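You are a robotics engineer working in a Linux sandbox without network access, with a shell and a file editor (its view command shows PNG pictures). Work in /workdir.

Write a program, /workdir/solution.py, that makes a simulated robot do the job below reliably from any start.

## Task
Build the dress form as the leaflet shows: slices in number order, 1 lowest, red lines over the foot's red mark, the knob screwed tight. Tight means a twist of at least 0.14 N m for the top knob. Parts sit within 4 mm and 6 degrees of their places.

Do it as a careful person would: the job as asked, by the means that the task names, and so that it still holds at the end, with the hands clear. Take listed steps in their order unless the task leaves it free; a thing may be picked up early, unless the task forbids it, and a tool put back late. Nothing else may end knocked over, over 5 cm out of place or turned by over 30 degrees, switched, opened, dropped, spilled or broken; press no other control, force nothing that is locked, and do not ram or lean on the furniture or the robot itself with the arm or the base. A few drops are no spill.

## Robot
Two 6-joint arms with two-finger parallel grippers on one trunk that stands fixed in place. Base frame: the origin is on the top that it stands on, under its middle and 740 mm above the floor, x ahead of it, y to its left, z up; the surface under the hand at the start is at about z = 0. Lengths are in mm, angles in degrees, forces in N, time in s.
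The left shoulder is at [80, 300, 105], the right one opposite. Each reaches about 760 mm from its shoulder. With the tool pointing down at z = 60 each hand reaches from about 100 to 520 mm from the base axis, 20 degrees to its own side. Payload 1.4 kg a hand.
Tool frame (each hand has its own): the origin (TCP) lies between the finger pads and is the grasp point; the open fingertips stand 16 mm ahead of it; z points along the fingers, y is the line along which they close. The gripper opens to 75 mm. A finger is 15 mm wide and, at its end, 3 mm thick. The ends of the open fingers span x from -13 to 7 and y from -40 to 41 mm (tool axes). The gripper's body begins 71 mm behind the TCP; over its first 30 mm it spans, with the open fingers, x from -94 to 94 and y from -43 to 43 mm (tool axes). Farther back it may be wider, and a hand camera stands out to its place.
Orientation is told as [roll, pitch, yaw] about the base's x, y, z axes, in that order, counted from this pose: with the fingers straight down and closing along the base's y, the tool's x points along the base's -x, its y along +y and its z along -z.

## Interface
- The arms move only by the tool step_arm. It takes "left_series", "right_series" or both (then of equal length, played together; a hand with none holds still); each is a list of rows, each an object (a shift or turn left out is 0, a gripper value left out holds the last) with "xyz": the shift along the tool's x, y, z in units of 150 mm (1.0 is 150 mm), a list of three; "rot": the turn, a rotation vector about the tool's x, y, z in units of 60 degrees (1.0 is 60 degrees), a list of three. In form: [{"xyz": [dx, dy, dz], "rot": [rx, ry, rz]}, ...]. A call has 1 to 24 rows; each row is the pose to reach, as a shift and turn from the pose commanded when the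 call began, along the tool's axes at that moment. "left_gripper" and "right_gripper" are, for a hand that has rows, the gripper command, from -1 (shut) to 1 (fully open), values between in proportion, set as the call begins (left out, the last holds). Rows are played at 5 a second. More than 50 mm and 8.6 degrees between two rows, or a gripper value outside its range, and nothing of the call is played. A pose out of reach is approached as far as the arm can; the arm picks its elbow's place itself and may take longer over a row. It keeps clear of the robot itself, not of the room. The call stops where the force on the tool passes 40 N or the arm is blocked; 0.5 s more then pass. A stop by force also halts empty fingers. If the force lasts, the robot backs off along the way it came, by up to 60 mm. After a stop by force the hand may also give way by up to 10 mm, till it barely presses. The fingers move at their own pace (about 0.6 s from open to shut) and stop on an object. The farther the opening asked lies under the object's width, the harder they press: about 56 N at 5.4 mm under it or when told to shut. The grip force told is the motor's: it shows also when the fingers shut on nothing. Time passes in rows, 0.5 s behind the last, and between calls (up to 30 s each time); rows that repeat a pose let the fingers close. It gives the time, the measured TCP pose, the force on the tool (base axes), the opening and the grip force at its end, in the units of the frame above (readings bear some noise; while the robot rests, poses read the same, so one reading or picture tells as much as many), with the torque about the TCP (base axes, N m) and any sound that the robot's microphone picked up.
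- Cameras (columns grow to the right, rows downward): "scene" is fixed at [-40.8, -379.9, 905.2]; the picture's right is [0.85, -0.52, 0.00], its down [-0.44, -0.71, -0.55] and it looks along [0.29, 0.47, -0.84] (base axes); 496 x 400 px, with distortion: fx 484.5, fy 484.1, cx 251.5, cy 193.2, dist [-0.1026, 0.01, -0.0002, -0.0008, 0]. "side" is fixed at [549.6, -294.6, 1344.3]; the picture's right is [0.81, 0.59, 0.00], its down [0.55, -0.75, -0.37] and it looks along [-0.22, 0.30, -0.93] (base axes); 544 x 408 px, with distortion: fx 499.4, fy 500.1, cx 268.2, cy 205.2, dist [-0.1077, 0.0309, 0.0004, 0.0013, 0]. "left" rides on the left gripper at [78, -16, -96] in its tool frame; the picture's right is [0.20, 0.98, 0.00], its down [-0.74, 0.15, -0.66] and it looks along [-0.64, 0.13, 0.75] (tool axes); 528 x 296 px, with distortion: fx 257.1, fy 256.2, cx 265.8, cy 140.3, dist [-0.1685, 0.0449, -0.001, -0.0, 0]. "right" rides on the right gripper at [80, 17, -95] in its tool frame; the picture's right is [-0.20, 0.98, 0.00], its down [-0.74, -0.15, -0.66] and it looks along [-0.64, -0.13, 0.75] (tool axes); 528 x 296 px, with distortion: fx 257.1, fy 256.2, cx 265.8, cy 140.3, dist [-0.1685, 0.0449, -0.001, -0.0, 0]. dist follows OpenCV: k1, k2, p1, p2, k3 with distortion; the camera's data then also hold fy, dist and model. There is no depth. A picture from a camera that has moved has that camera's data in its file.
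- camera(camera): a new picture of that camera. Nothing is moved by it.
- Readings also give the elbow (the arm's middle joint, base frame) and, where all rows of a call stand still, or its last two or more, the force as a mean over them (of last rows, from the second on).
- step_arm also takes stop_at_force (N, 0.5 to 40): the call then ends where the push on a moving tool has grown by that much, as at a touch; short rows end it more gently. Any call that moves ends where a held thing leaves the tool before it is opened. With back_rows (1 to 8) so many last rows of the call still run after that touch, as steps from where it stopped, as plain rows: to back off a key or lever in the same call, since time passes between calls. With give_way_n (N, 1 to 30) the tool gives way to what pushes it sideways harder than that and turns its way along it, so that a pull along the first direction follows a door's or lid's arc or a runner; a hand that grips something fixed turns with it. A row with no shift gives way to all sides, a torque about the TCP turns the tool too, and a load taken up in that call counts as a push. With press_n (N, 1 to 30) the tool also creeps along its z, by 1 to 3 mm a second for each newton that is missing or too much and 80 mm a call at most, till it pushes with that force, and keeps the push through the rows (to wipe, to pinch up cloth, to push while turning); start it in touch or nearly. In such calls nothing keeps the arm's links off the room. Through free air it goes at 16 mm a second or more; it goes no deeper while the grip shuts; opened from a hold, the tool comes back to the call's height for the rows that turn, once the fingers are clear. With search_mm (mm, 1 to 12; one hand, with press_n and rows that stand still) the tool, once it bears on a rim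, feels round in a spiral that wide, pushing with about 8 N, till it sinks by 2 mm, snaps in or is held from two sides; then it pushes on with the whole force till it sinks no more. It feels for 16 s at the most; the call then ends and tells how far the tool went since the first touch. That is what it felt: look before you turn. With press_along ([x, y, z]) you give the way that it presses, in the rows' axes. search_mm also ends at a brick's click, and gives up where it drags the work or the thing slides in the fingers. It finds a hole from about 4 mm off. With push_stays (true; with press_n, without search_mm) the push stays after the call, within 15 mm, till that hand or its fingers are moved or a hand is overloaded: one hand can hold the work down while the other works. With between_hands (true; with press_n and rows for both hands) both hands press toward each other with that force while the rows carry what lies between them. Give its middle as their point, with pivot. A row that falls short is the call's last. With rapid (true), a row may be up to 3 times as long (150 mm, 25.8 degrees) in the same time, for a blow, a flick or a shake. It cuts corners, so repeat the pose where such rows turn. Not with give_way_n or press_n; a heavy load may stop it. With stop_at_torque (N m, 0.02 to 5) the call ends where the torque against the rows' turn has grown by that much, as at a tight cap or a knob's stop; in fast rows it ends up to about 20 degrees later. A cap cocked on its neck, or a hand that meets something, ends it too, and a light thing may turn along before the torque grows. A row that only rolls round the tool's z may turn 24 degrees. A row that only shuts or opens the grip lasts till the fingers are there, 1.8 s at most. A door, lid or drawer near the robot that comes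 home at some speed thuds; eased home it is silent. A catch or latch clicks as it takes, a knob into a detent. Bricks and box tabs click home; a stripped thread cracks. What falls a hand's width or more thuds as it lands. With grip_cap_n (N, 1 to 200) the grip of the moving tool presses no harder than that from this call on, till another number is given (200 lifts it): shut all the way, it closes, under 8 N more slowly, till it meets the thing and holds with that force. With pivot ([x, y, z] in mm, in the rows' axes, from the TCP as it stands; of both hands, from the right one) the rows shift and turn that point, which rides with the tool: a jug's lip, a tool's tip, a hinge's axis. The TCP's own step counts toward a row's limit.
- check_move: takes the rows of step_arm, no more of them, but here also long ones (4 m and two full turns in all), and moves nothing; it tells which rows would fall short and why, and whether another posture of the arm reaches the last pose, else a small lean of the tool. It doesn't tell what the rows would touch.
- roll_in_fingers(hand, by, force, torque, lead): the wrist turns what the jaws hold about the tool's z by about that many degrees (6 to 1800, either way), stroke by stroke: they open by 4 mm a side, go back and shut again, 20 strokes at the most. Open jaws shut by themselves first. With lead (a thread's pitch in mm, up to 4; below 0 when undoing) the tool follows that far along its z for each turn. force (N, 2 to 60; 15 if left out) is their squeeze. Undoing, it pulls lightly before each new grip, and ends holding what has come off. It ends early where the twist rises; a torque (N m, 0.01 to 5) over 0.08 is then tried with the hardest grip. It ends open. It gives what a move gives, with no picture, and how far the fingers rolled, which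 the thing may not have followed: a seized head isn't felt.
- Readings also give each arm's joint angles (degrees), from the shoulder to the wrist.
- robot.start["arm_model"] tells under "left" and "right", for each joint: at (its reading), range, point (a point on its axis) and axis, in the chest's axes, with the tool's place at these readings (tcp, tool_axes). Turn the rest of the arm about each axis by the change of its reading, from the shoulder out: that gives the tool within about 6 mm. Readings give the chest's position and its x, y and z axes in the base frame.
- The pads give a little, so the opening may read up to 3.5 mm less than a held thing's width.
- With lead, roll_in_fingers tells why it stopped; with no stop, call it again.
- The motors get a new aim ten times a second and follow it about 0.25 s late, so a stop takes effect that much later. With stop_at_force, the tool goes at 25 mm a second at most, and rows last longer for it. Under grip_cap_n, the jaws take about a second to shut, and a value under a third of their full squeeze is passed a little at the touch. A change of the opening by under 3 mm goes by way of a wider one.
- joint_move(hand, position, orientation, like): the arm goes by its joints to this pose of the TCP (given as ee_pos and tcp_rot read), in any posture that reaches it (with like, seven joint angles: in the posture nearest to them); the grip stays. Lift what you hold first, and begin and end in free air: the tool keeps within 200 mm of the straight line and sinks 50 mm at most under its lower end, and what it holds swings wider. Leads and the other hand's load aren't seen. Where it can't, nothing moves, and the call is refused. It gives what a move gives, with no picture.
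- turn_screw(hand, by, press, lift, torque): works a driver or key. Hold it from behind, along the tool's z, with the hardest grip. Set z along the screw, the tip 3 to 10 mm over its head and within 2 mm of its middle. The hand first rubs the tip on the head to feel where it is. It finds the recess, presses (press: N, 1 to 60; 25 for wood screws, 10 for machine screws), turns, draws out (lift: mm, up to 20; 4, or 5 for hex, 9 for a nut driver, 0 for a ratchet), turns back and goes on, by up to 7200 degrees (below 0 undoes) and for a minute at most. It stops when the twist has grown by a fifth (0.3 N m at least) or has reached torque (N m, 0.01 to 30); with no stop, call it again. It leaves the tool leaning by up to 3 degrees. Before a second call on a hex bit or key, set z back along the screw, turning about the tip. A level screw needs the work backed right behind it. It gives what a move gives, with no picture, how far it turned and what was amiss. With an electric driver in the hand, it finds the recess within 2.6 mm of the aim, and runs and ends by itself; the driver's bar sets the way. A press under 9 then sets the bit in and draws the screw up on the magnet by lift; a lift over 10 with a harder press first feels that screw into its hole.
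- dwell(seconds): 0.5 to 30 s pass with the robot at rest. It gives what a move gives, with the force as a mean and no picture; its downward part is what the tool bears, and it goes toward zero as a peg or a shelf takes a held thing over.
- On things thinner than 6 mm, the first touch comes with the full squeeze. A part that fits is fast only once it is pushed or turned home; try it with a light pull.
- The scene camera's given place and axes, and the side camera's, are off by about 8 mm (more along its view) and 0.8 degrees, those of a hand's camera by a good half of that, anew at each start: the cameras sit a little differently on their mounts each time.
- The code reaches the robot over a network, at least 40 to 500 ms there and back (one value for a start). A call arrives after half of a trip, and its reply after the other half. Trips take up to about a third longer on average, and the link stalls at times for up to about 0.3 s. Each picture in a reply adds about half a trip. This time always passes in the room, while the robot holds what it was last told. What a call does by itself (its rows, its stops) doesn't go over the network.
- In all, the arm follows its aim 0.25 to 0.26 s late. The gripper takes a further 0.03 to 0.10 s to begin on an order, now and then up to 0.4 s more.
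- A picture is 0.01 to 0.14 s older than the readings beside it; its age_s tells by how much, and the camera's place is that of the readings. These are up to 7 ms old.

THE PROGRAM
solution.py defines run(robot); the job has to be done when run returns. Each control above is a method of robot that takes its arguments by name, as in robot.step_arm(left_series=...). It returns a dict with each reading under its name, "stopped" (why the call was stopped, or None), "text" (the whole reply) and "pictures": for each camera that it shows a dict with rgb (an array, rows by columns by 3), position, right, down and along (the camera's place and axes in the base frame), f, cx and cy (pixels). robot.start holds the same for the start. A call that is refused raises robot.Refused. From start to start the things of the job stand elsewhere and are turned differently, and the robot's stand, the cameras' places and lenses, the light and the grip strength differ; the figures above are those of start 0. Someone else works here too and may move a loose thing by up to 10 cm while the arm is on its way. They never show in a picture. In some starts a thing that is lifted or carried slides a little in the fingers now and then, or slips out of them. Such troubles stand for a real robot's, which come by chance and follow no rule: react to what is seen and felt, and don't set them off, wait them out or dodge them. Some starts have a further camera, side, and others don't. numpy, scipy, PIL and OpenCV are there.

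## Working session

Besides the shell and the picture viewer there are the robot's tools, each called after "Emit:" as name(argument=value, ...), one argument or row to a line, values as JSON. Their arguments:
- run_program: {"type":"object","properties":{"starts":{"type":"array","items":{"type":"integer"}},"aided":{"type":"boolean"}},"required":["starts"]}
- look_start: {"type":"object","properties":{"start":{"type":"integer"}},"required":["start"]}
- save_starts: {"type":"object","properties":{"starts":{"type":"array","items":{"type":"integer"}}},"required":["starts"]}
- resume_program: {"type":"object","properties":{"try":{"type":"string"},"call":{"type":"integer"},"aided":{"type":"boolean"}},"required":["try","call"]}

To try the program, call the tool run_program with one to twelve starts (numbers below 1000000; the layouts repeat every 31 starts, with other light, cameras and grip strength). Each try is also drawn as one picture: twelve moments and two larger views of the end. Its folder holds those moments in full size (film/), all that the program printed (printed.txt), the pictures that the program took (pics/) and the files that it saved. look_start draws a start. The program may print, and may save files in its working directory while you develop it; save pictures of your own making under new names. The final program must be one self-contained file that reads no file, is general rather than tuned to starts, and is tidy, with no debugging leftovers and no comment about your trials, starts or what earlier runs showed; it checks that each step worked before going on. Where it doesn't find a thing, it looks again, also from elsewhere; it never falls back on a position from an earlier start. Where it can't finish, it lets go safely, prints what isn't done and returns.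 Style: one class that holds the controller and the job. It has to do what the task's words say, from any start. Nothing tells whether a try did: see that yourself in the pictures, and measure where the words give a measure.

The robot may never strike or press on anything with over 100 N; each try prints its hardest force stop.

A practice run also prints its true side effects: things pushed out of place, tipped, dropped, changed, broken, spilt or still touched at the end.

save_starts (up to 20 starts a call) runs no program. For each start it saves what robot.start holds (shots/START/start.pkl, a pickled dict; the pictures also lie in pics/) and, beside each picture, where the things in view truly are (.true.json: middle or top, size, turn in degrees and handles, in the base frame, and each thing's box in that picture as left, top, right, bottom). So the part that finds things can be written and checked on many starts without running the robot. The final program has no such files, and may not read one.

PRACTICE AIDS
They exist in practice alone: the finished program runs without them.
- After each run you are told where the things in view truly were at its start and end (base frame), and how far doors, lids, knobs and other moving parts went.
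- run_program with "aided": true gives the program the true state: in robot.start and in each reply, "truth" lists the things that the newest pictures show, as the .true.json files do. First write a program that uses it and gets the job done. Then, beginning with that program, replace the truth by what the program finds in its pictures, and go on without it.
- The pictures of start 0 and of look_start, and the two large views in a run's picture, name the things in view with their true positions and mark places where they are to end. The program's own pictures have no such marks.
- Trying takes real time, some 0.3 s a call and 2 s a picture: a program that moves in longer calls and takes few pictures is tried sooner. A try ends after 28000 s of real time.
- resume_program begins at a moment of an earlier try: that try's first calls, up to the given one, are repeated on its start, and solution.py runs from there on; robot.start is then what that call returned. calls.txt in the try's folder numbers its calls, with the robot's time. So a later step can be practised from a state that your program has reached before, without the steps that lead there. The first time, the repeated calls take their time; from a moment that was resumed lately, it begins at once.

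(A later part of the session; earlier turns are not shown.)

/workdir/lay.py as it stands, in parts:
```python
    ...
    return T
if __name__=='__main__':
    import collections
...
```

View /workdir/v/a.png

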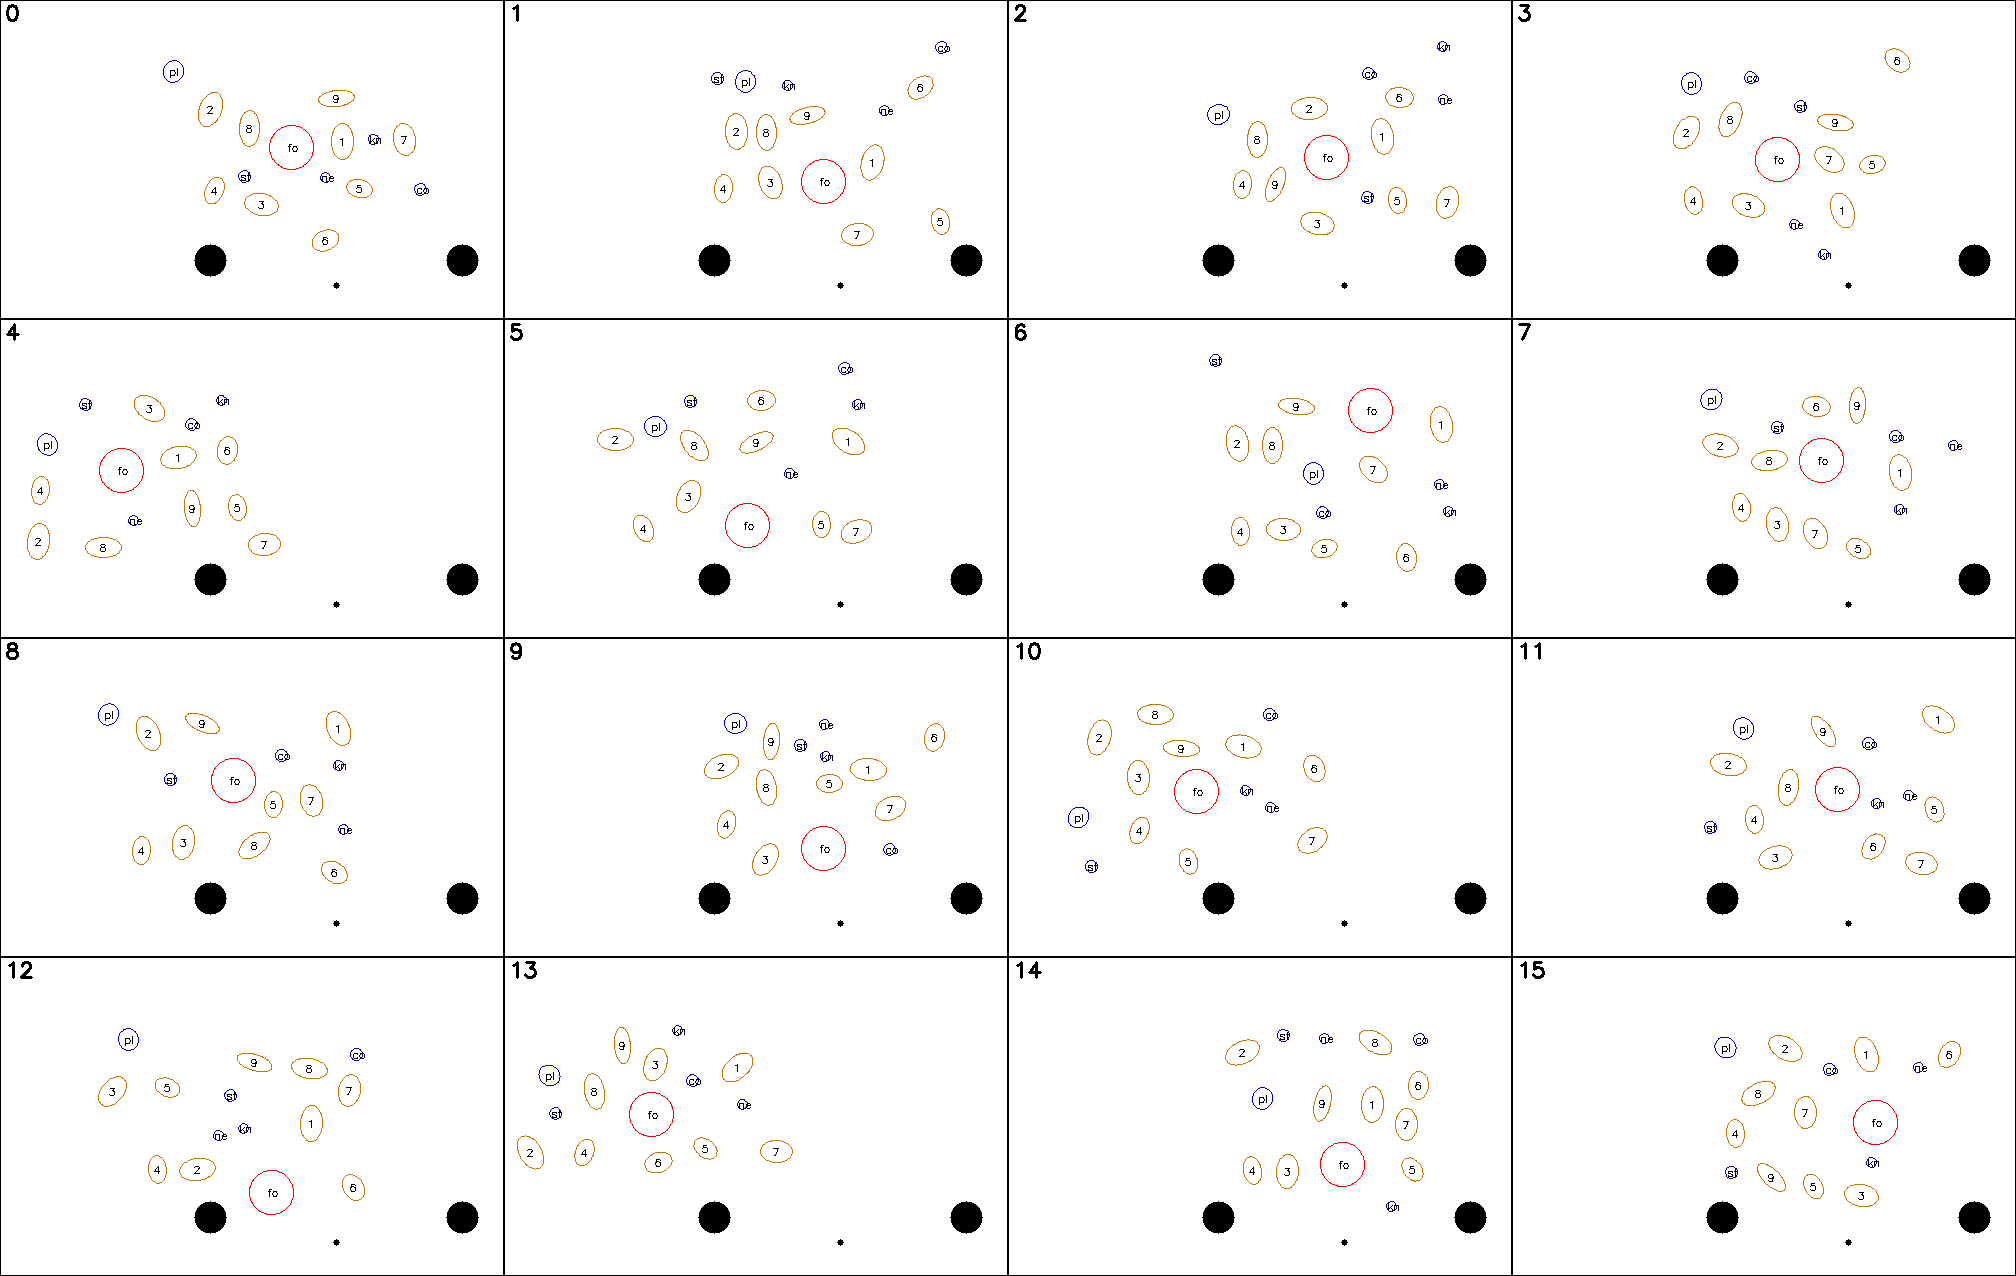

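View /workdir/v/b.png

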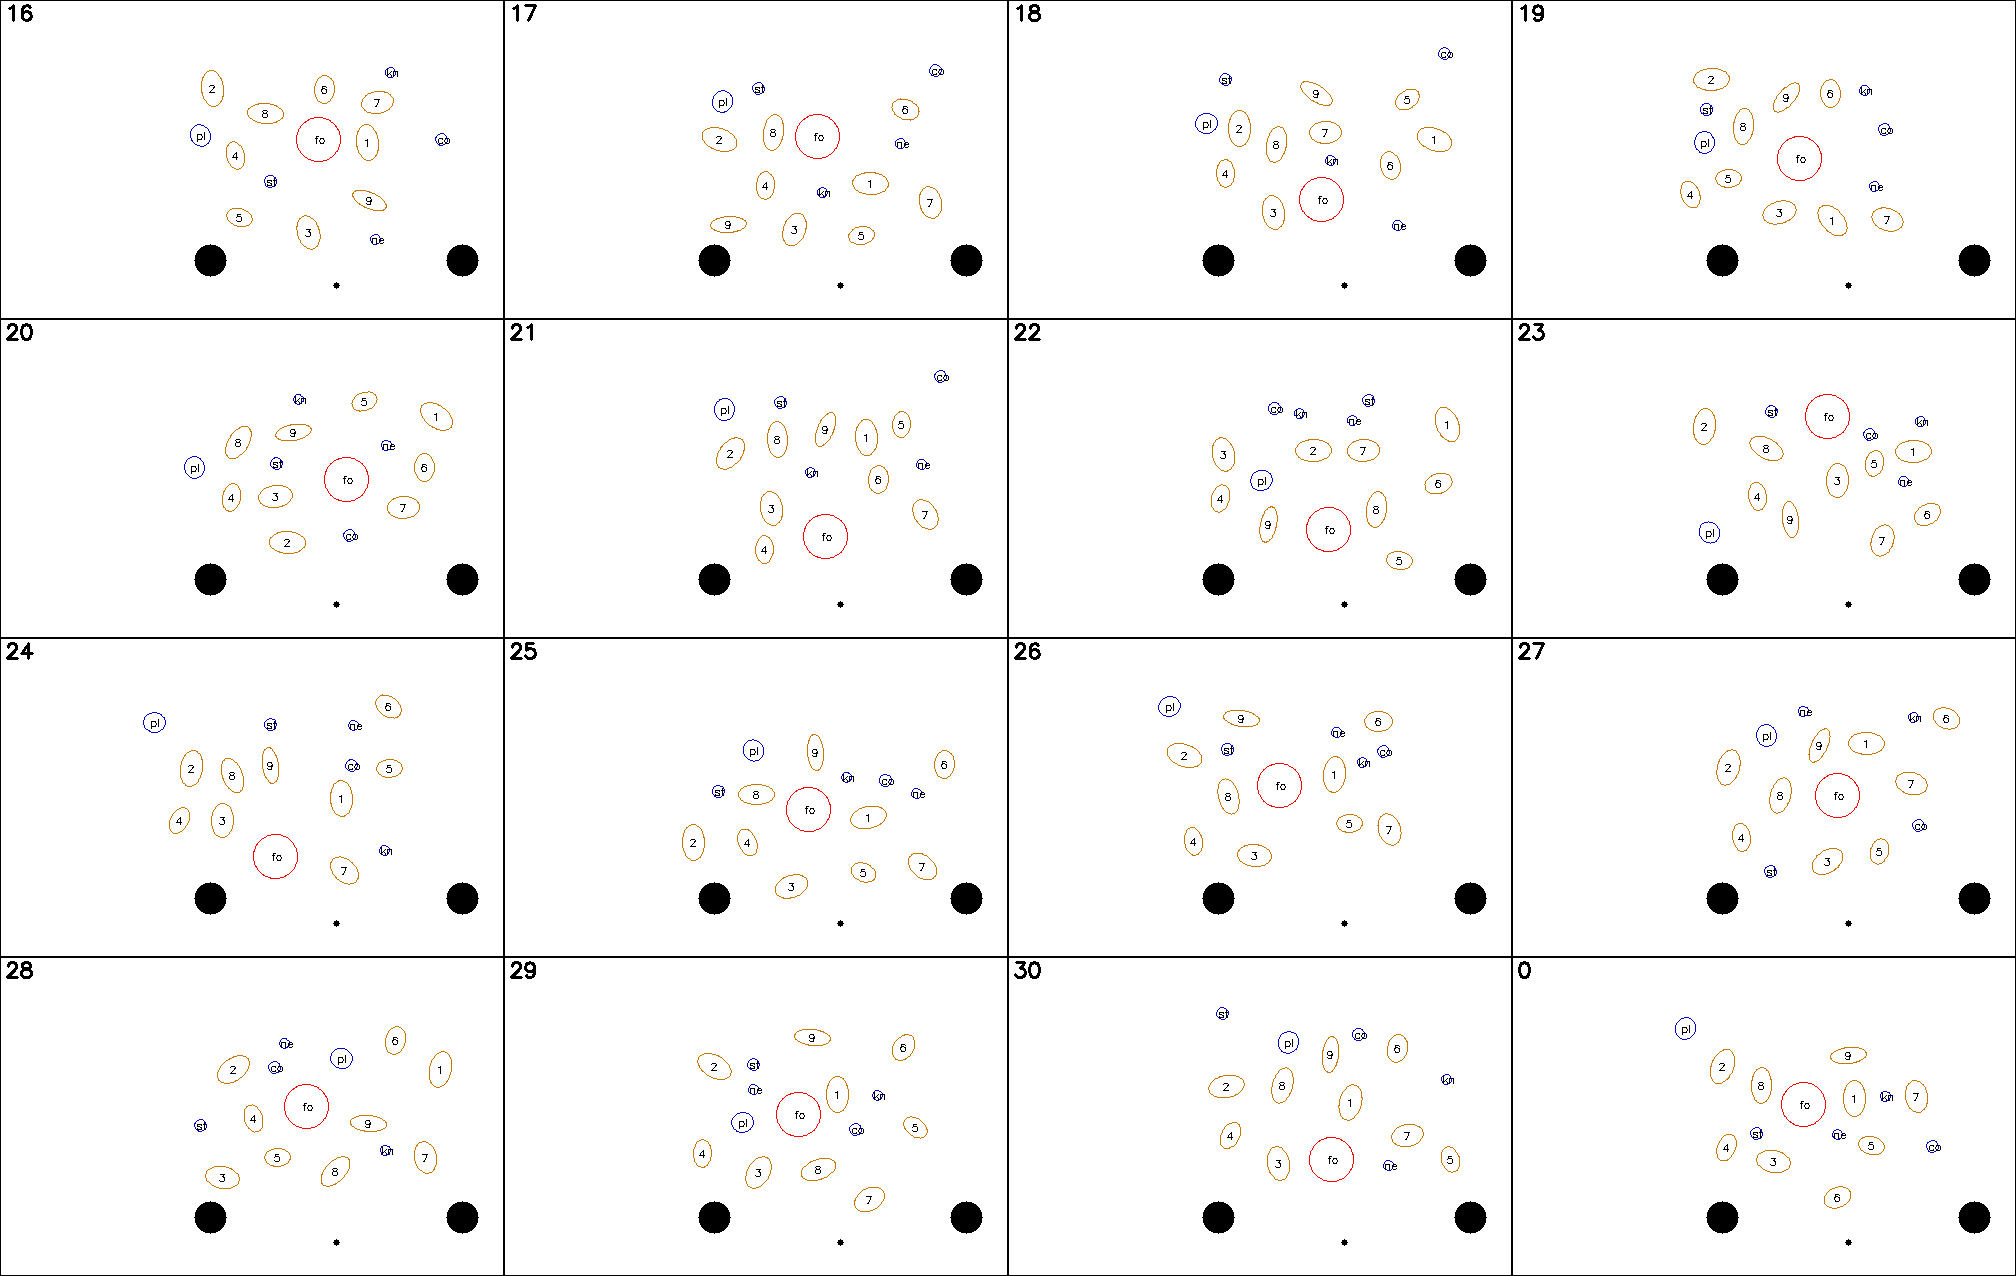

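```bash
cd /workdir; cat > base.py <<'E'
import numpy as np, time, pickle, os
from scipy.spatial.transform import Rotation as Rot
R0=np.diag([-1.,1,-1])
def rmat(rpy): return Rot.from_euler('xyz',rpy,degrees=True).as_matrix()@R0
class B:
    def __init__(s,robot):
        s.r=robot; s.last=robot.start; s.log=[]
    def pose(s,h):
        return np.array(s.last[h+'_ee_pos']),rmat(s.last[h+'_tcp_rot'])
    def rec(s,tag,r):
        s.last={**s.last,**r}
        s.log.append((tag,r))
        return r
    def move(s,h,p,R,grip=None,step=35,tag='',hold=0,**kw):
        p0,Rm=s.pose(h)
        d=Rm.T@(np.array(p,float)-p0); w=Rot.from_matrix(Rm.T@R).as_rotvec(degrees=True)
        n=int(max(1,np.ceil(np.linalg.norm(d)/step),np.ceil(np.linalg.norm(w)/8)))
        assert n<=24
        rows=[dict(xyz=list(d*k/n/150),rot=list(w*k/n/60)) for k in range(1,n+1)]
        rows+=[rows[-1]]*hold
        a={h+'_series':rows}
        if grip is not None: a[h+'_gripper']=grip
        t=time.time(); r=s.r.step_arm(**a,**kw); s.rec(tag,r)
        p1,R1=s.pose(h)
        print(tag,'real %.2f'%(time.time()-t),'t',r['t'],'err',(p1-p).round(1),Rot.from_matrix(R1@R.T).as_rotvec(degrees=True).round(1),r['stopped'],list(r.get('pictures',{})))
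        return r
    def cam(s,c,tag=''):
        t=time.time(); r=s.r.camera(camera=c); s.rec(tag,r); print('cam',c,'real %.2f'%(time.time()-t),list(r)); return r
    def save(s): pickle.dump(s.log,open('log.pkl','wb'))
E
cat > solution.py <<'E'
import sys,os
E
cat base.py >> solution.py; cat >> solution.py <<'E'
def run(robot):
    print(os.getcwd(),os.listdir('.'),[a for a in dir(robot) if not a.startswith('_')])
    b=B(robot)
    r=b.move('left',[395,297,300],rmat([0,0,0]),tag='up')
    print(r['text']); print({k:v for k,v in r.items() if k not in('text','pictures','left','right','scene','side','truth')})
    r=b.move('left',[329,107,320],rmat([0,0,0]),tag='over')
    r=b.move('left',[329,107,320],rmat([0,0,0]),tag='over')
    r=b.move('left',[329,107,290],rmat([0,0,0]),tag='over')
    r=b.cam('left'); print(r['text'])
    r=b.cam('scene')
    r=b.move('left',[329,107,300],rmat([0,-45,0]),tag='tilt')
    r=b.cam('left')
    r=b.move('left',[329,107,300],rmat([0,-80,0]),tag='tilt')
    r=b.cam('left')
    r=b.cam('scene')
    print(robot.check_move(left_series=[dict(xyz=[0,0,3],rot=[0,0,0])])['text'])
    print(robot.dwell(seconds=1)['text'])
    b.save()
E
```

```text
(no output)
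```

Emit:
run_program(
  starts=[0],
  aided=true,
)

```text
start 0: the program ran to its end; ended at 11 s after 13 calls; force stops 0; side effects: none; picture: runs/004_start0/film.png
truly, at the start (base frame, mm): dress form foot middle [329.0, 107.0, 125.0], turned -91.0 degrees; turned stem middle [259.0, 219.0, 16.0], turned 3.0 degrees; hem plate middle [509.0, 387.0, 5.0], turned -16.0 degrees; number one slice middle [342.0, -16.0, 9.0], turned 0.0 degrees; number two slice middle [419.0, 298.0, 9.0], turned 158.0 degrees; number three slice middle [192.0, 178.0, 9.0], turned -101.0 degrees; number four slice middle [226.0, 289.0, 9.0], turned 158.0 degrees; number five slice middle [232.0, -55.0, 9.0], turned 76.0 degrees; number six slice middle [108.0, 26.0, 9.0], turned 114.0 degrees; number seven slice middle [348.0, -162.0, 9.0], turned -170.0 degrees; number eight slice middle [373.0, 205.0, 9.0], turned 179.0 degrees; number nine slice middle [446.0, -1.0, 9.0], turned -84.0 degrees; pale neck middle [258.0, 24.0, 9.0], turned 86.0 degrees; brass collar middle [229.0, -201.0, 5.0], turned 144.0 degrees; top knob middle [349.0, -89.0, 14.0], turned -45.0 degrees; peg rail middle [330.0, -276.0, 22.0], turned 0.0 degrees
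truly, at the end (base frame, mm): dress form foot middle [329.0, 107.0, 125.0], turned -91.0 degrees; turned stem middle [259.0, 219.0, 16.0], turned 3.0 degrees; hem plate middle [509.0, 387.0, 5.0], turned -16.0 degrees; number one slice middle [342.0, -16.0, 9.0], turned 0.0 degrees; number two slice middle [419.0, 298.0, 9.0], turned 158.0 degrees; number three slice middle [192.0, 178.0, 9.0], turned -101.0 degrees; number four slice middle [226.0, 289.0, 9.0], turned 158.0 degrees; number five slice middle [232.0, -55.0, 9.0], turned 76.0 degrees; number six slice middle [108.0, 26.0, 9.0], turned 114.0 degrees; number seven slice middle [348.0, -162.0, 9.0], turned -170.0 degrees; number eight slice middle [373.0, 205.0, 9.0], turned 179.0 degrees; number nine slice middle [446.0, -1.0, 9.0], turned -84.0 degrees; pale neck middle [258.0, 24.0, 9.0], turned 86.0 degrees; brass collar middle [229.0, -201.0, 5.0], turned 144.0 degrees; top knob middle [349.0, -89.0, 14.0], turned -45.0 degrees; peg rail middle [330.0, -276.0, 22.0], turned 0.0 degrees
.1, -0.7], 'left_ft_torque': [-0.01, -0.05, -0.02], 'left_grip_width': 75.1, 'left_gripper_force': 0.0, 'left_joint angles': [0.4, 26.0, 0.0, 67.8, 87.7, 89.8, 0.4], 'left_elbow': [195.9, 299.1, 342.2], 'left hand out of reach, approached as far as the arm can': 'row 2 (row 2: joint 4 at its end (1 is at the shoulder); short by 28.0 mm and 0.0 degrees)', 'right_ee_pos': [398.5, -297.6, 120.4], 'right_tcp_rot': [0.0, 1.5, -0.1], 'right_force': [0.0, -0.5, -0.4], 'right_ft_torque': [0.01, -0.01, 0.02], 'right_grip_width': 75.1, 'right_gripper_force': 0.0, 'right_joint angles': [0.3, 26.4, 0.0, 73.3, 81.8, 89.9, 0.5], 'right_elbow': [197.0, -298.9, 341.9], "left joints allow a turn about the tool's z of": [120.0, -120.0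], 'chest position': [-0.1, -0.0, 104.9], 'chest axes': [[1.0, 0.0, 0.0], [0.0, 1.0, 0.0], [0.0, 0.0, 1.0]]}
over real 0.47 t 1.9 err [  64.3  185.9 -171.4] [-0.1  1.2 -0.2] None []
over real 0.49 t 2.8 err [  62.3  182.6 -169.6] [-0.2  1.2 -0.2] None []
over real 0.61 t 3.6 err [  60.   177.4 -136.7] [-0.3  0.7  0. ] None []
cam left real 0.66 ['stopped', 'text', 'taken', 'truth', 'pictures']
taken
cam scene real 0.65 ['stopped', 'text', 'taken', 'truth', 'pictures']
tilt real 1.62 t 6.3 err [-1.5 -0.5  2.4] [-0.4 -0.4 -0.3] None []
cam left real 0.64 ['stopped', 'text', 'taken', 'truth', 'pictures']
tilt real 1.18 t 8.2 err [ 0.8 -0.9 -1. ] [0.2 0.5 0.1] None []
cam left real 0.59 ['stopped', 'text', 'taken', 'truth', 'pictures']
cam scene real 0.79 ['stopped', 'text', 'taken', 'truth', 'pictures']
left hand would fall short: row 1 (row 1: the arm is stretched; short by 22.0 mm and 0.0 degrees; no clear posture reaches the last pose from here; it does with the tool turned by [0.0, -30.0, 0.0] degrees about the base axes)
t: 10.5
left_ee_pos: [329.8, 106.1, 298.8]
left_tcp_rot: [1.2, -79.5, -1.1]
left_force: [1.2, -0.2, 1.3]
left_mean force: [0.42, -0.52, 0.54]
left_ft_torque: [0.01, -0.04, 0.0]
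left_grip_width: 75.1
left_gripper_force: 0.0
left_joint angles: [59.5, -24.7, 0.0, 116.3, 18.7, 148.0, 17.1]
left_elbow: [14.0, 377.9, 344.9]
right_ee_pos: [398.4, -297.6, 120.4]
right_tcp_rot: [0.0, 1.5, -0.1]
right_force: [0.2, 1.1, -0.2]
right_mean force: [0.02, 0.07, -0.2]
right_ft_torque: [0.02, 0.01, 0.0]
right_grip_width: 75.1
right_gripper_force: 0.0
right_joint angles: [0.3, 26.4, 0.0, 73.3, 81.8, 89.9, 0.5]
right_elbow: [197.0, -298.9, 341.9]
chest position: [-0.1, -0.0, 104.9]
chest axes: [[1.0, 0.0, 0.0], [0.0, 1.0, 0.0], [0.0, 0.0, 1.0]]
```

```bash
cd /workdir; ls -R runs/004_start0; head -c 3500 runs/004_start0/printed.txt; cat runs/004_start0/calls.txt | cut -c1-200
```

```text
runs/004_start0:
calls.txt
film
film.png
log.pkl
pics
printed.txt
solution.py

runs/004_start0/film:
00_0s.png
01_0s.png
02_4s.png
03_4s.png
04_4s.png
05_4s.png
06_9s.png
07_9s.png
08_9s.png
09_9s.png
10_11s.png
11_11s.png

runs/004_start0/pics:
000_left.json
000_left.png
000_right.json
000_right.png
000_scene.json
000_scene.png
000_side.json
000_side.png
005_left.json
005_left.png
006_scene.json
006_scene.png
008_left.json
008_left.png
010_left.json
010_left.png
011_scene.json
011_scene.png
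/workdir/runs/004_start0 ['.link', 'solution.py', 'printed.txt', 'pics'] ['Refused', 'start']
up real 0.66 t 1.0 err [  -1.1   -0.4 -153.3] [-0.2  1.6 -0.1] None []
t: 1.0
left_ee_pos: [393.9, 296.6, 146.7]
left_tcp_rot: [-0.2, 1.6, -0.1]
left_force: [-0.6, -0.1, -0.7]
left_ft_torque: [-0.01, -0.05, -0.02]
left_grip_width: 75.1
left_gripper_force: 0.0
left_joint angles: [0.4, 26.0, 0.0, 67.8, 87.7, 89.8, 0.4]
left_elbow: [195.9, 299.1, 342.2]
left hand out of reach, approached as far as the arm can: row 2 (row 2: joint 4 at its end (1 is at the shoulder); short by 28.0 mm and 0.0 degrees)
right_ee_pos: [398.5, -297.6, 120.4]
right_tcp_rot: [0.0, 1.5, -0.1]
right_force: [0.0, -0.5, -0.4]
right_ft_torque: [0.01, -0.01, 0.02]
right_grip_width: 75.1
right_gripper_force: 0.0
right_joint angles: [0.3, 26.4, 0.0, 73.3, 81.8, 89.9, 0.5]
right_elbow: [197.0, -298.9, 341.9]
left joints allow a turn about the tool's z of: [120.0, -120.0]
chest position: [-0.1, -0.0, 104.9]
chest axes: [[1.0, 0.0, 0.0], [0.0, 1.0, 0.0], [0.0, 0.0, 1.0]]
{'stopped': None, 't': 1.0, 'left_ee_pos': [393.9, 296.6, 146.7], 'left_tcp_rot': [-0.2, 1.6, -0.1], 'left_force': [-0.6, -0.1, -0.7], 'left_ft_torque': [-0.01, -0.05, -0.02], 'left_grip_width': 75.1, 'left_gripper_force': 0.0, 'left_joint angles': [0.4, 26.0, 0.0, 67.8, 87.7, 89.8, 0.4], 'left_elbow': [195.9, 299.1, 342.2], 'left hand out of reach, approached as far as the arm can': 'row 2 (row 2: joint 4 at its end (1 is at the shoulder); short by 28.0 mm and 0.0 degrees)', 'right_ee_pos': [398.5, -297.6, 120.4], 'right_tcp_rot': [0.0, 1.5, -0.1], 'right_force': [0.0, -0.5, -0.4], 'right_ft_torque': [0.01, -0.01, 0.02], 'right_grip_width': 75.1, 'right_gripper_force': 0.0, 'right_joint angles': [0.3, 26.4, 0.0, 73.3, 81.8, 89.9, 0.5], 'right_elbow':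 [197.0, -298.9, 341.9], "left joints allow a turn about the tool's z of": [120.0, -120.0], 'chest position': [-0.1, -0.0, 104.9], 'chest axes': [[1.0, 0.0, 0.0], [0.0, 1.0, 0.0], [0.0, 0.0, 1.0]]}
over real 0.47 t 1.9 err [  64.3  185.9 -171.4] [-0.1  1.2 -0.2] None []
over real 0.49 t 2.8 err [  62.3  182.6 -169.6] [-0.2  1.2 -0.2] None []
over real 0.61 t 3.6 err [  60.   177.4 -136.7] [-0.3  0.7  0. ] None []
cam left real 0.66 ['stopped', 'text', 'taken', 'truth', 'pictures']
taken
cam scene real 0.65 ['stopped', 'text', 'taken', 'truth', 'pictures']
tilt real 1.62 t 6.3 err [-1.5 -0.5  2.4] [-0.4 -0.4 -0.3] None []
cam left real 0.64 ['stopped', 'text', 'taken', 'truth', 'pictures']
tilt real 1.18 t 8.2 err [ 0.8 -0.9 -1. ] [0.2 0.5 0.1] None []
cam left real 0.59 ['stopped', 'text', 'taken', 'truth', 'pictures']
cam scene real 0.79 ['stopped', 'text', 'taken', 'truth', 'pictures']
left hand would fall short: row 1 (row 1: the arm is stretched; short by 22.0 mm and 0.0 degrees; no clear posture reaches the last pose from here; it does with the tool turned by [0.0, -30.0, 0.0] degrees about the base axes)
t: 10.5
left_ee_pos: [329.8, 106.1, 298.8]
left_tcp_rot: [1.2, -79.5, -1.1]
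left_force: [1.2, -0.2, 1.3]
left_mean force: [0.42, -0.52, 0.54]
left_ft_torque: [0.01, -0.04, 0.0]
left_grip_width: 75.1
left_gripper_force: 0.0
left_joint angles: [59.5, -24.7, 0.0, 116.3, 18.7, 148.0, 17.1]
left_elbow: [14.0, 377.9, 344.9]
right_ee_pos: [398.4, -297.6, 120.4]
right_tcp_rot: [0.0, 1.5, -0.1]
right_force: [0.2, 1.1, -0.2]
right_mean force: [0.02, 0.07, -0.2]
right_ft_torque: [0.02, 0.01, 0.0]
right_grip_width: 75.1
right_gripper_force: 0.0
right_joint angles: [0.3, 26.4,1 1.0 s step_arm
2 1.9 s step_arm
3 2.8 s step_arm
4 3.6 s step_arm
5 3.8 s camera
6 4.0 s camera
7 6.3 s step_arm
8 6.4 s camera
9 8.2 s step_arm
10 8.3 s camera
11 8.6 s camera
12 8.8 s check_move
13 10.5 s dwell
```

View /workdir/runs/004_start0/film.png

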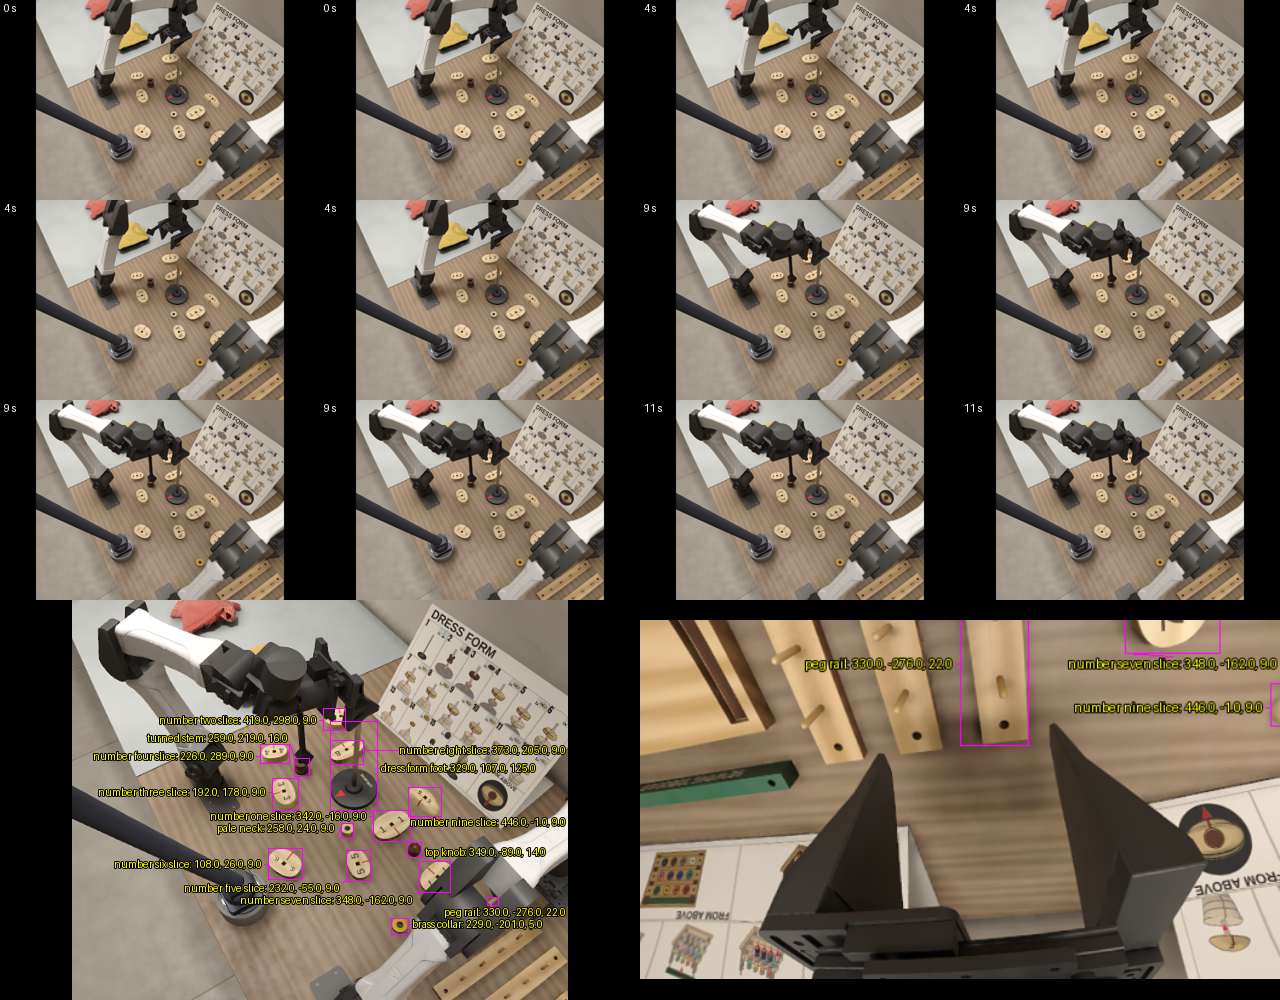

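```bash
cd /workdir; cat > mont.py <<'E'
import sys,cv2,numpy as np
def mont(files,out,cols=2,sc=2.0,crop=None):
    ims=[]
    for f in files:
        im=cv2.imread(f) if isinstance(f,str) else f
        if crop: im=im[crop[1]:crop[3],crop[0]:crop[2]]
        im=cv2.resize(im,None,fx=sc,fy=sc,interpolation=cv2.INTER_CUBIC)
        if isinstance(f,str): cv2.putText(im,f.split('/')[-1][:-4],(3,14),0,0.5,(0,255,0),1)
        ims.append(im)
    H=max(i.shape[0] for i in ims);W=max(i.shape[1] for i in ims)
    ims=[cv2.copyMakeBorder(i,0,H-i.shape[0],0,W-i.shape[1],0) for i in ims]
    while len(ims)%cols: ims.append(np.zeros_like(ims[0]))
    cv2.imwrite(out,np.vstack([np.hstack(ims[r:r+cols]) for r in range(0,len(ims),cols)]))
if __name__=='__main__':
    mont(sys.argv[3:],'v/a.png',int(sys.argv[1]),float(sys.argv[2]))
E
python3 mont.py 2 1.7 runs/004_start0/pics/{005,008,010}_left.png runs/004_start0/pics/011_scene.png
```

```text
(no output)
```

View /workdir/v/a.png

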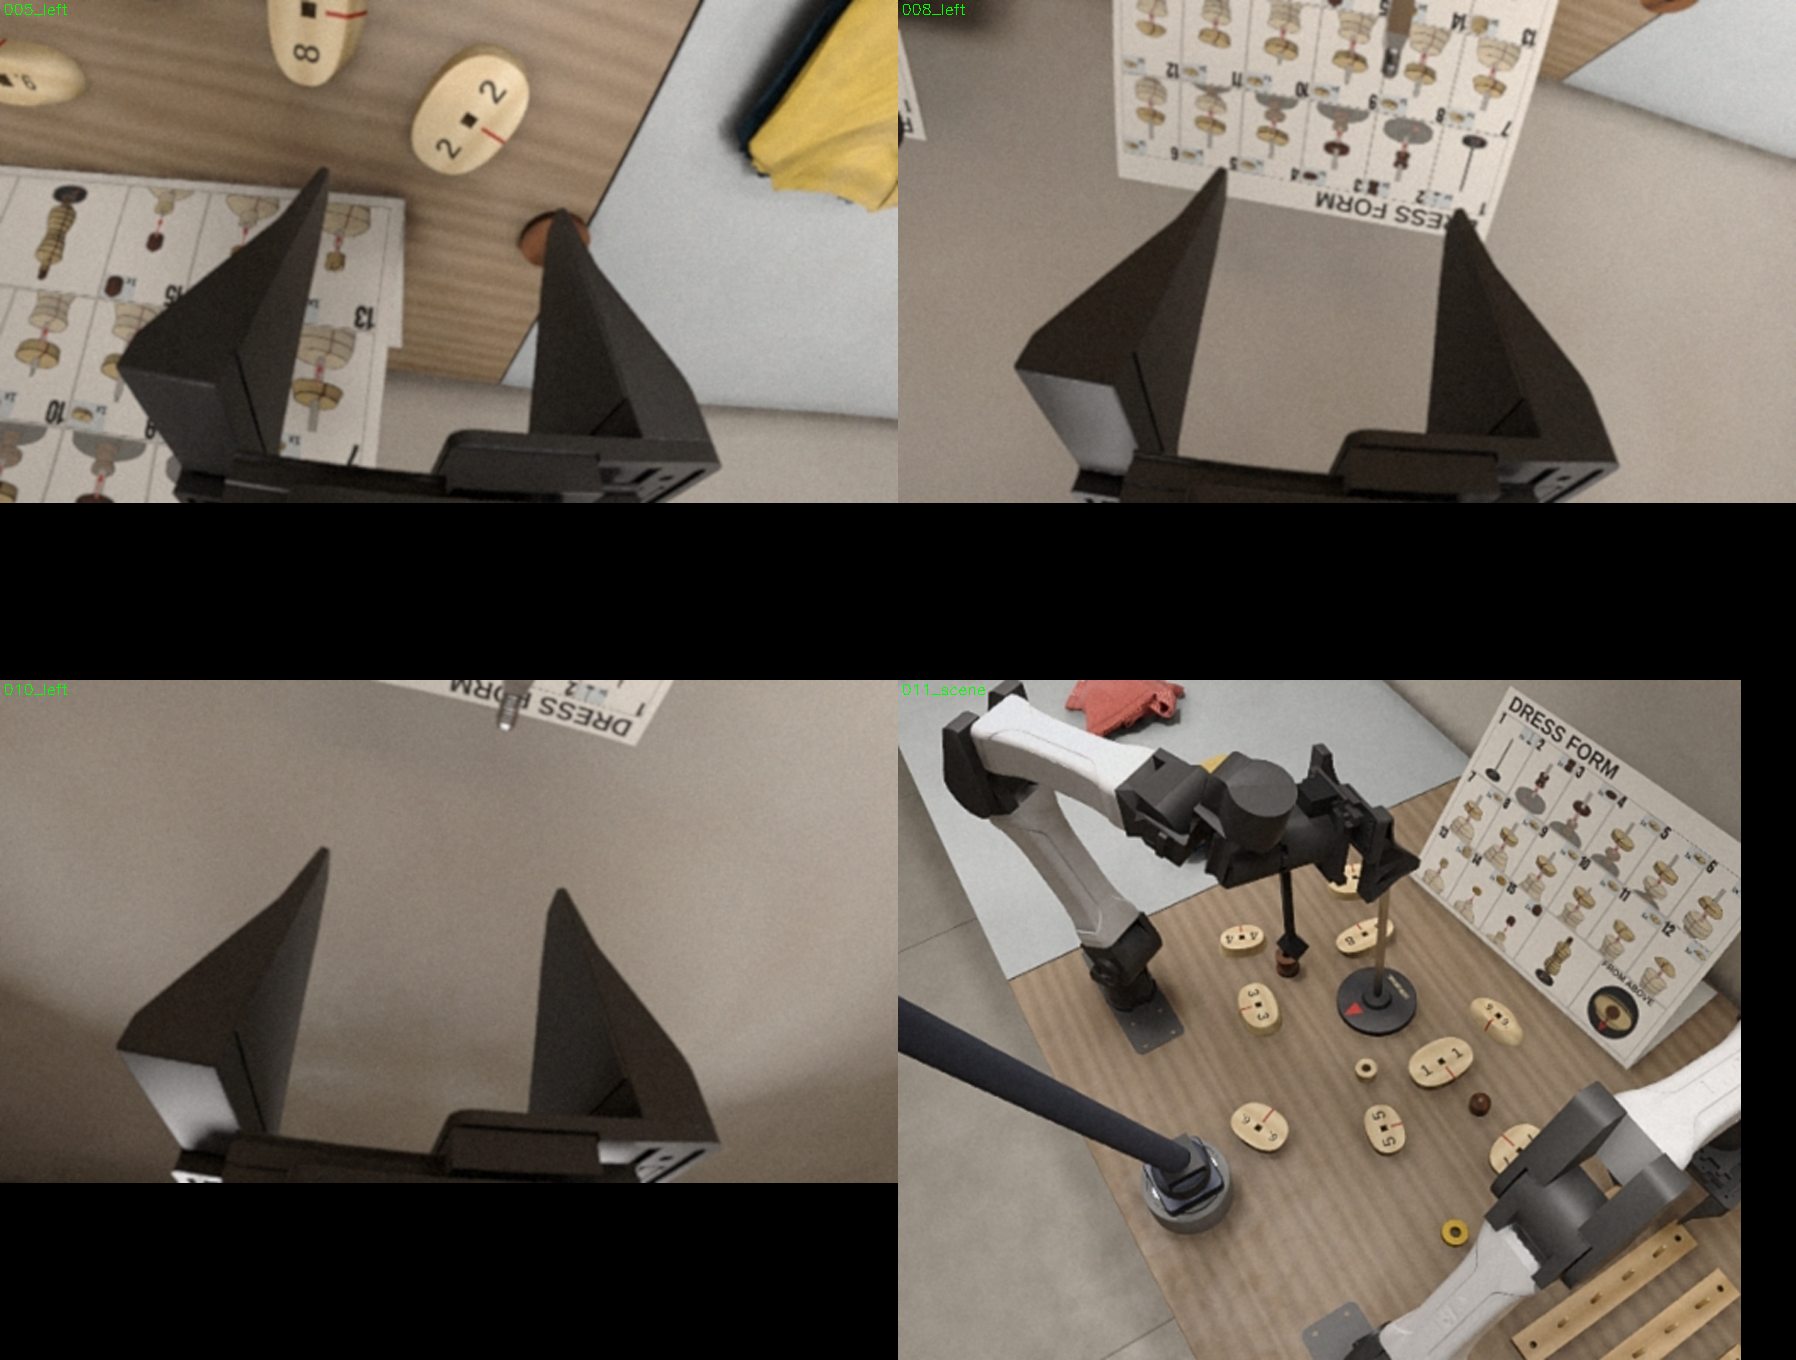

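```bash
cd /workdir; cat > k0.py <<'E'
import pickle,numpy as np
from scipy.spatial.transform import Rotation as Rot
np.set_printoptions(precision=2,suppress=True,linewidth=160)
for st in (0,4,12):
  s=pickle.load(open(f'shots/{st}/start.pkl','rb'))
  for h in('left','right'):
    m=s['arm_model'][h]; idx=[0,1,3,4,5,6]
    P=np.array(m['point'])[idx]+[0,0,105];A=np.array(m['axis'])[idx];at=np.array(m['at'])[idx]
    tcp=np.array(m['tcp'])+[0,0,105];T=np.array(m['tool_axes']).T
    q=np.array([0,0,90,90,90,0.]); q[3]=90
    for j in range(6):
        R=Rot.from_rotvec(A[j]/np.linalg.norm(A[j])*(q[j]-at[j]),degrees=True).as_matrix()
        o=P[j].copy(); P[j:]=(P[j:]-o)@R.T+o; A[j:]=A[j:]@R.T; tcp=R@(tcp-o)+o; T=R@T
    print(st,h,m['range']);print(np.hstack([P,A]));print(tcp,T.T.ravel())
E
python3 k0.py
```

```text
0 left [[-148.0, 173.0], [-88.0, 118.0], [0.0, 0.0], [2.0, 175.0], [-88.0, 88.0], [2.0, 178.0], [-118.0, 118.0]]
[[ 60.   300.    64.1    0.     0.    -1.  ]
 [ 80.   299.93 105.     0.     1.     0.  ]
 [ 80.04 299.95 369.01   0.     1.     0.  ]
 [325.   299.93 429.     0.     1.    -0.  ]
 [364.55 299.97 355.06   1.    -0.    -0.  ]
 [324.99 299.95 319.74   0.     0.     1.  ]]
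[280.97 299.96 188.72] [-1. -0.  0.  0.  1. -0. -0. -0. -1.]
0 right [[-148.0, 173.0], [-88.0, 118.0], [0.0, 0.0], [2.0, 175.0], [-88.0, 88.0], [2.0, 178.0], [-118.0, 118.0]]
[[  60.   -300.     64.1     0.      0.      1.  ]
 [  80.   -300.    105.     -0.      1.      0.  ]
 [  80.   -300.03  369.04   -0.      1.      0.  ]
 [ 325.   -299.94  429.02   -0.      1.      0.  ]
 [ 364.51 -300.04  355.06   -1.     -0.     -0.  ]
 [ 324.95 -299.96  319.78    0.      0.     -1.  ]]
[ 280.98 -299.98  188.74] [-1. -0. -0. -0.  1.  0.  0.  0. -1.]
4 left [[-148.0, 173.0], [-88.0, 118.0], [0.0, 0.0], [2.0, 175.0], [-88.0, 88.0], [2.0, 178.0], [-118.0, 118.0]]
[[ 60.   300.    64.1    0.     0.    -1.  ]
 [ 79.95 299.97 105.     0.     1.     0.  ]
 [ 79.98 299.93 369.05   0.     1.     0.  ]
 [324.92 299.94 429.09   0.     1.     0.  ]
 [364.48 299.98 355.11   1.    -0.     0.  ]
 [325.   300.01 319.78  -0.     0.     1.  ]]
[281.01 299.93 188.78] [-1.  0. -0.  0.  1. -0.  0. -0. -1.]
4 right [[-148.0, 173.0], [-88.0, 118.0], [0.0, 0.0], [2.0, 175.0], [-88.0, 88.0], [2.0, 178.0], [-118.0, 118.0]]
[[  60.   -300.     64.1     0.      0.      1.  ]
 [  80.   -300.02  105.     -0.      1.     -0.  ]
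 [  79.96 -299.95  368.99   -0.      1.     -0.  ]
 [ 324.95 -299.99  429.03   -0.      1.     -0.  ]
 [ 364.47 -300.02  355.02   -1.     -0.     -0.  ]
 [ 324.96 -299.97  319.79    0.      0.     -1.  ]]
[ 280.97 -299.95  188.78] [-1. -0. -0. -0.  1.  0.  0.  0. -1.]
12 left [[-148.0, 173.0], [-88.0, 118.0], [0.0, 0.0], [2.0, 175.0], [-88.0, 88.0], [2.0, 178.0], [-118.0, 118.0]]
[[ 60.   300.    64.1    0.     0.    -1.  ]
 [ 80.   300.02 105.    -0.     1.     0.  ]
 [ 79.98 300.02 369.03  -0.     1.     0.  ]
 [324.95 299.96 429.02  -0.     1.     0.  ]
 [364.43 299.99 355.09   1.     0.     0.  ]
 [325.03 299.98 319.7   -0.    -0.     1.  ]]
[281.03 299.96 188.69] [-1.  0. -0.  0.  1.  0.  0.  0. -1.]
12 right [[-148.0, 173.0], [-88.0, 118.0], [0.0, 0.0], [2.0, 175.0], [-88.0, 88.0], [2.0, 178.0], [-118.0, 118.0]]
[[  60.   -300.     64.1     0.      0.      1.  ]
 [  80.   -299.95  105.     -0.      1.     -0.  ]
 [  80.04 -299.99  369.04   -0.      1.     -0.  ]
 [ 324.99 -300.01  428.97   -0.      1.     -0.  ]
 [ 364.53 -299.97  354.97   -1.      0.      0.  ]
 [ 324.99 -300.04  319.68   -0.      0.     -1.  ]]
[ 280.94 -300.    188.77] [-1. -0.  0. -0.  1. -0. -0.  0. -1.]
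```

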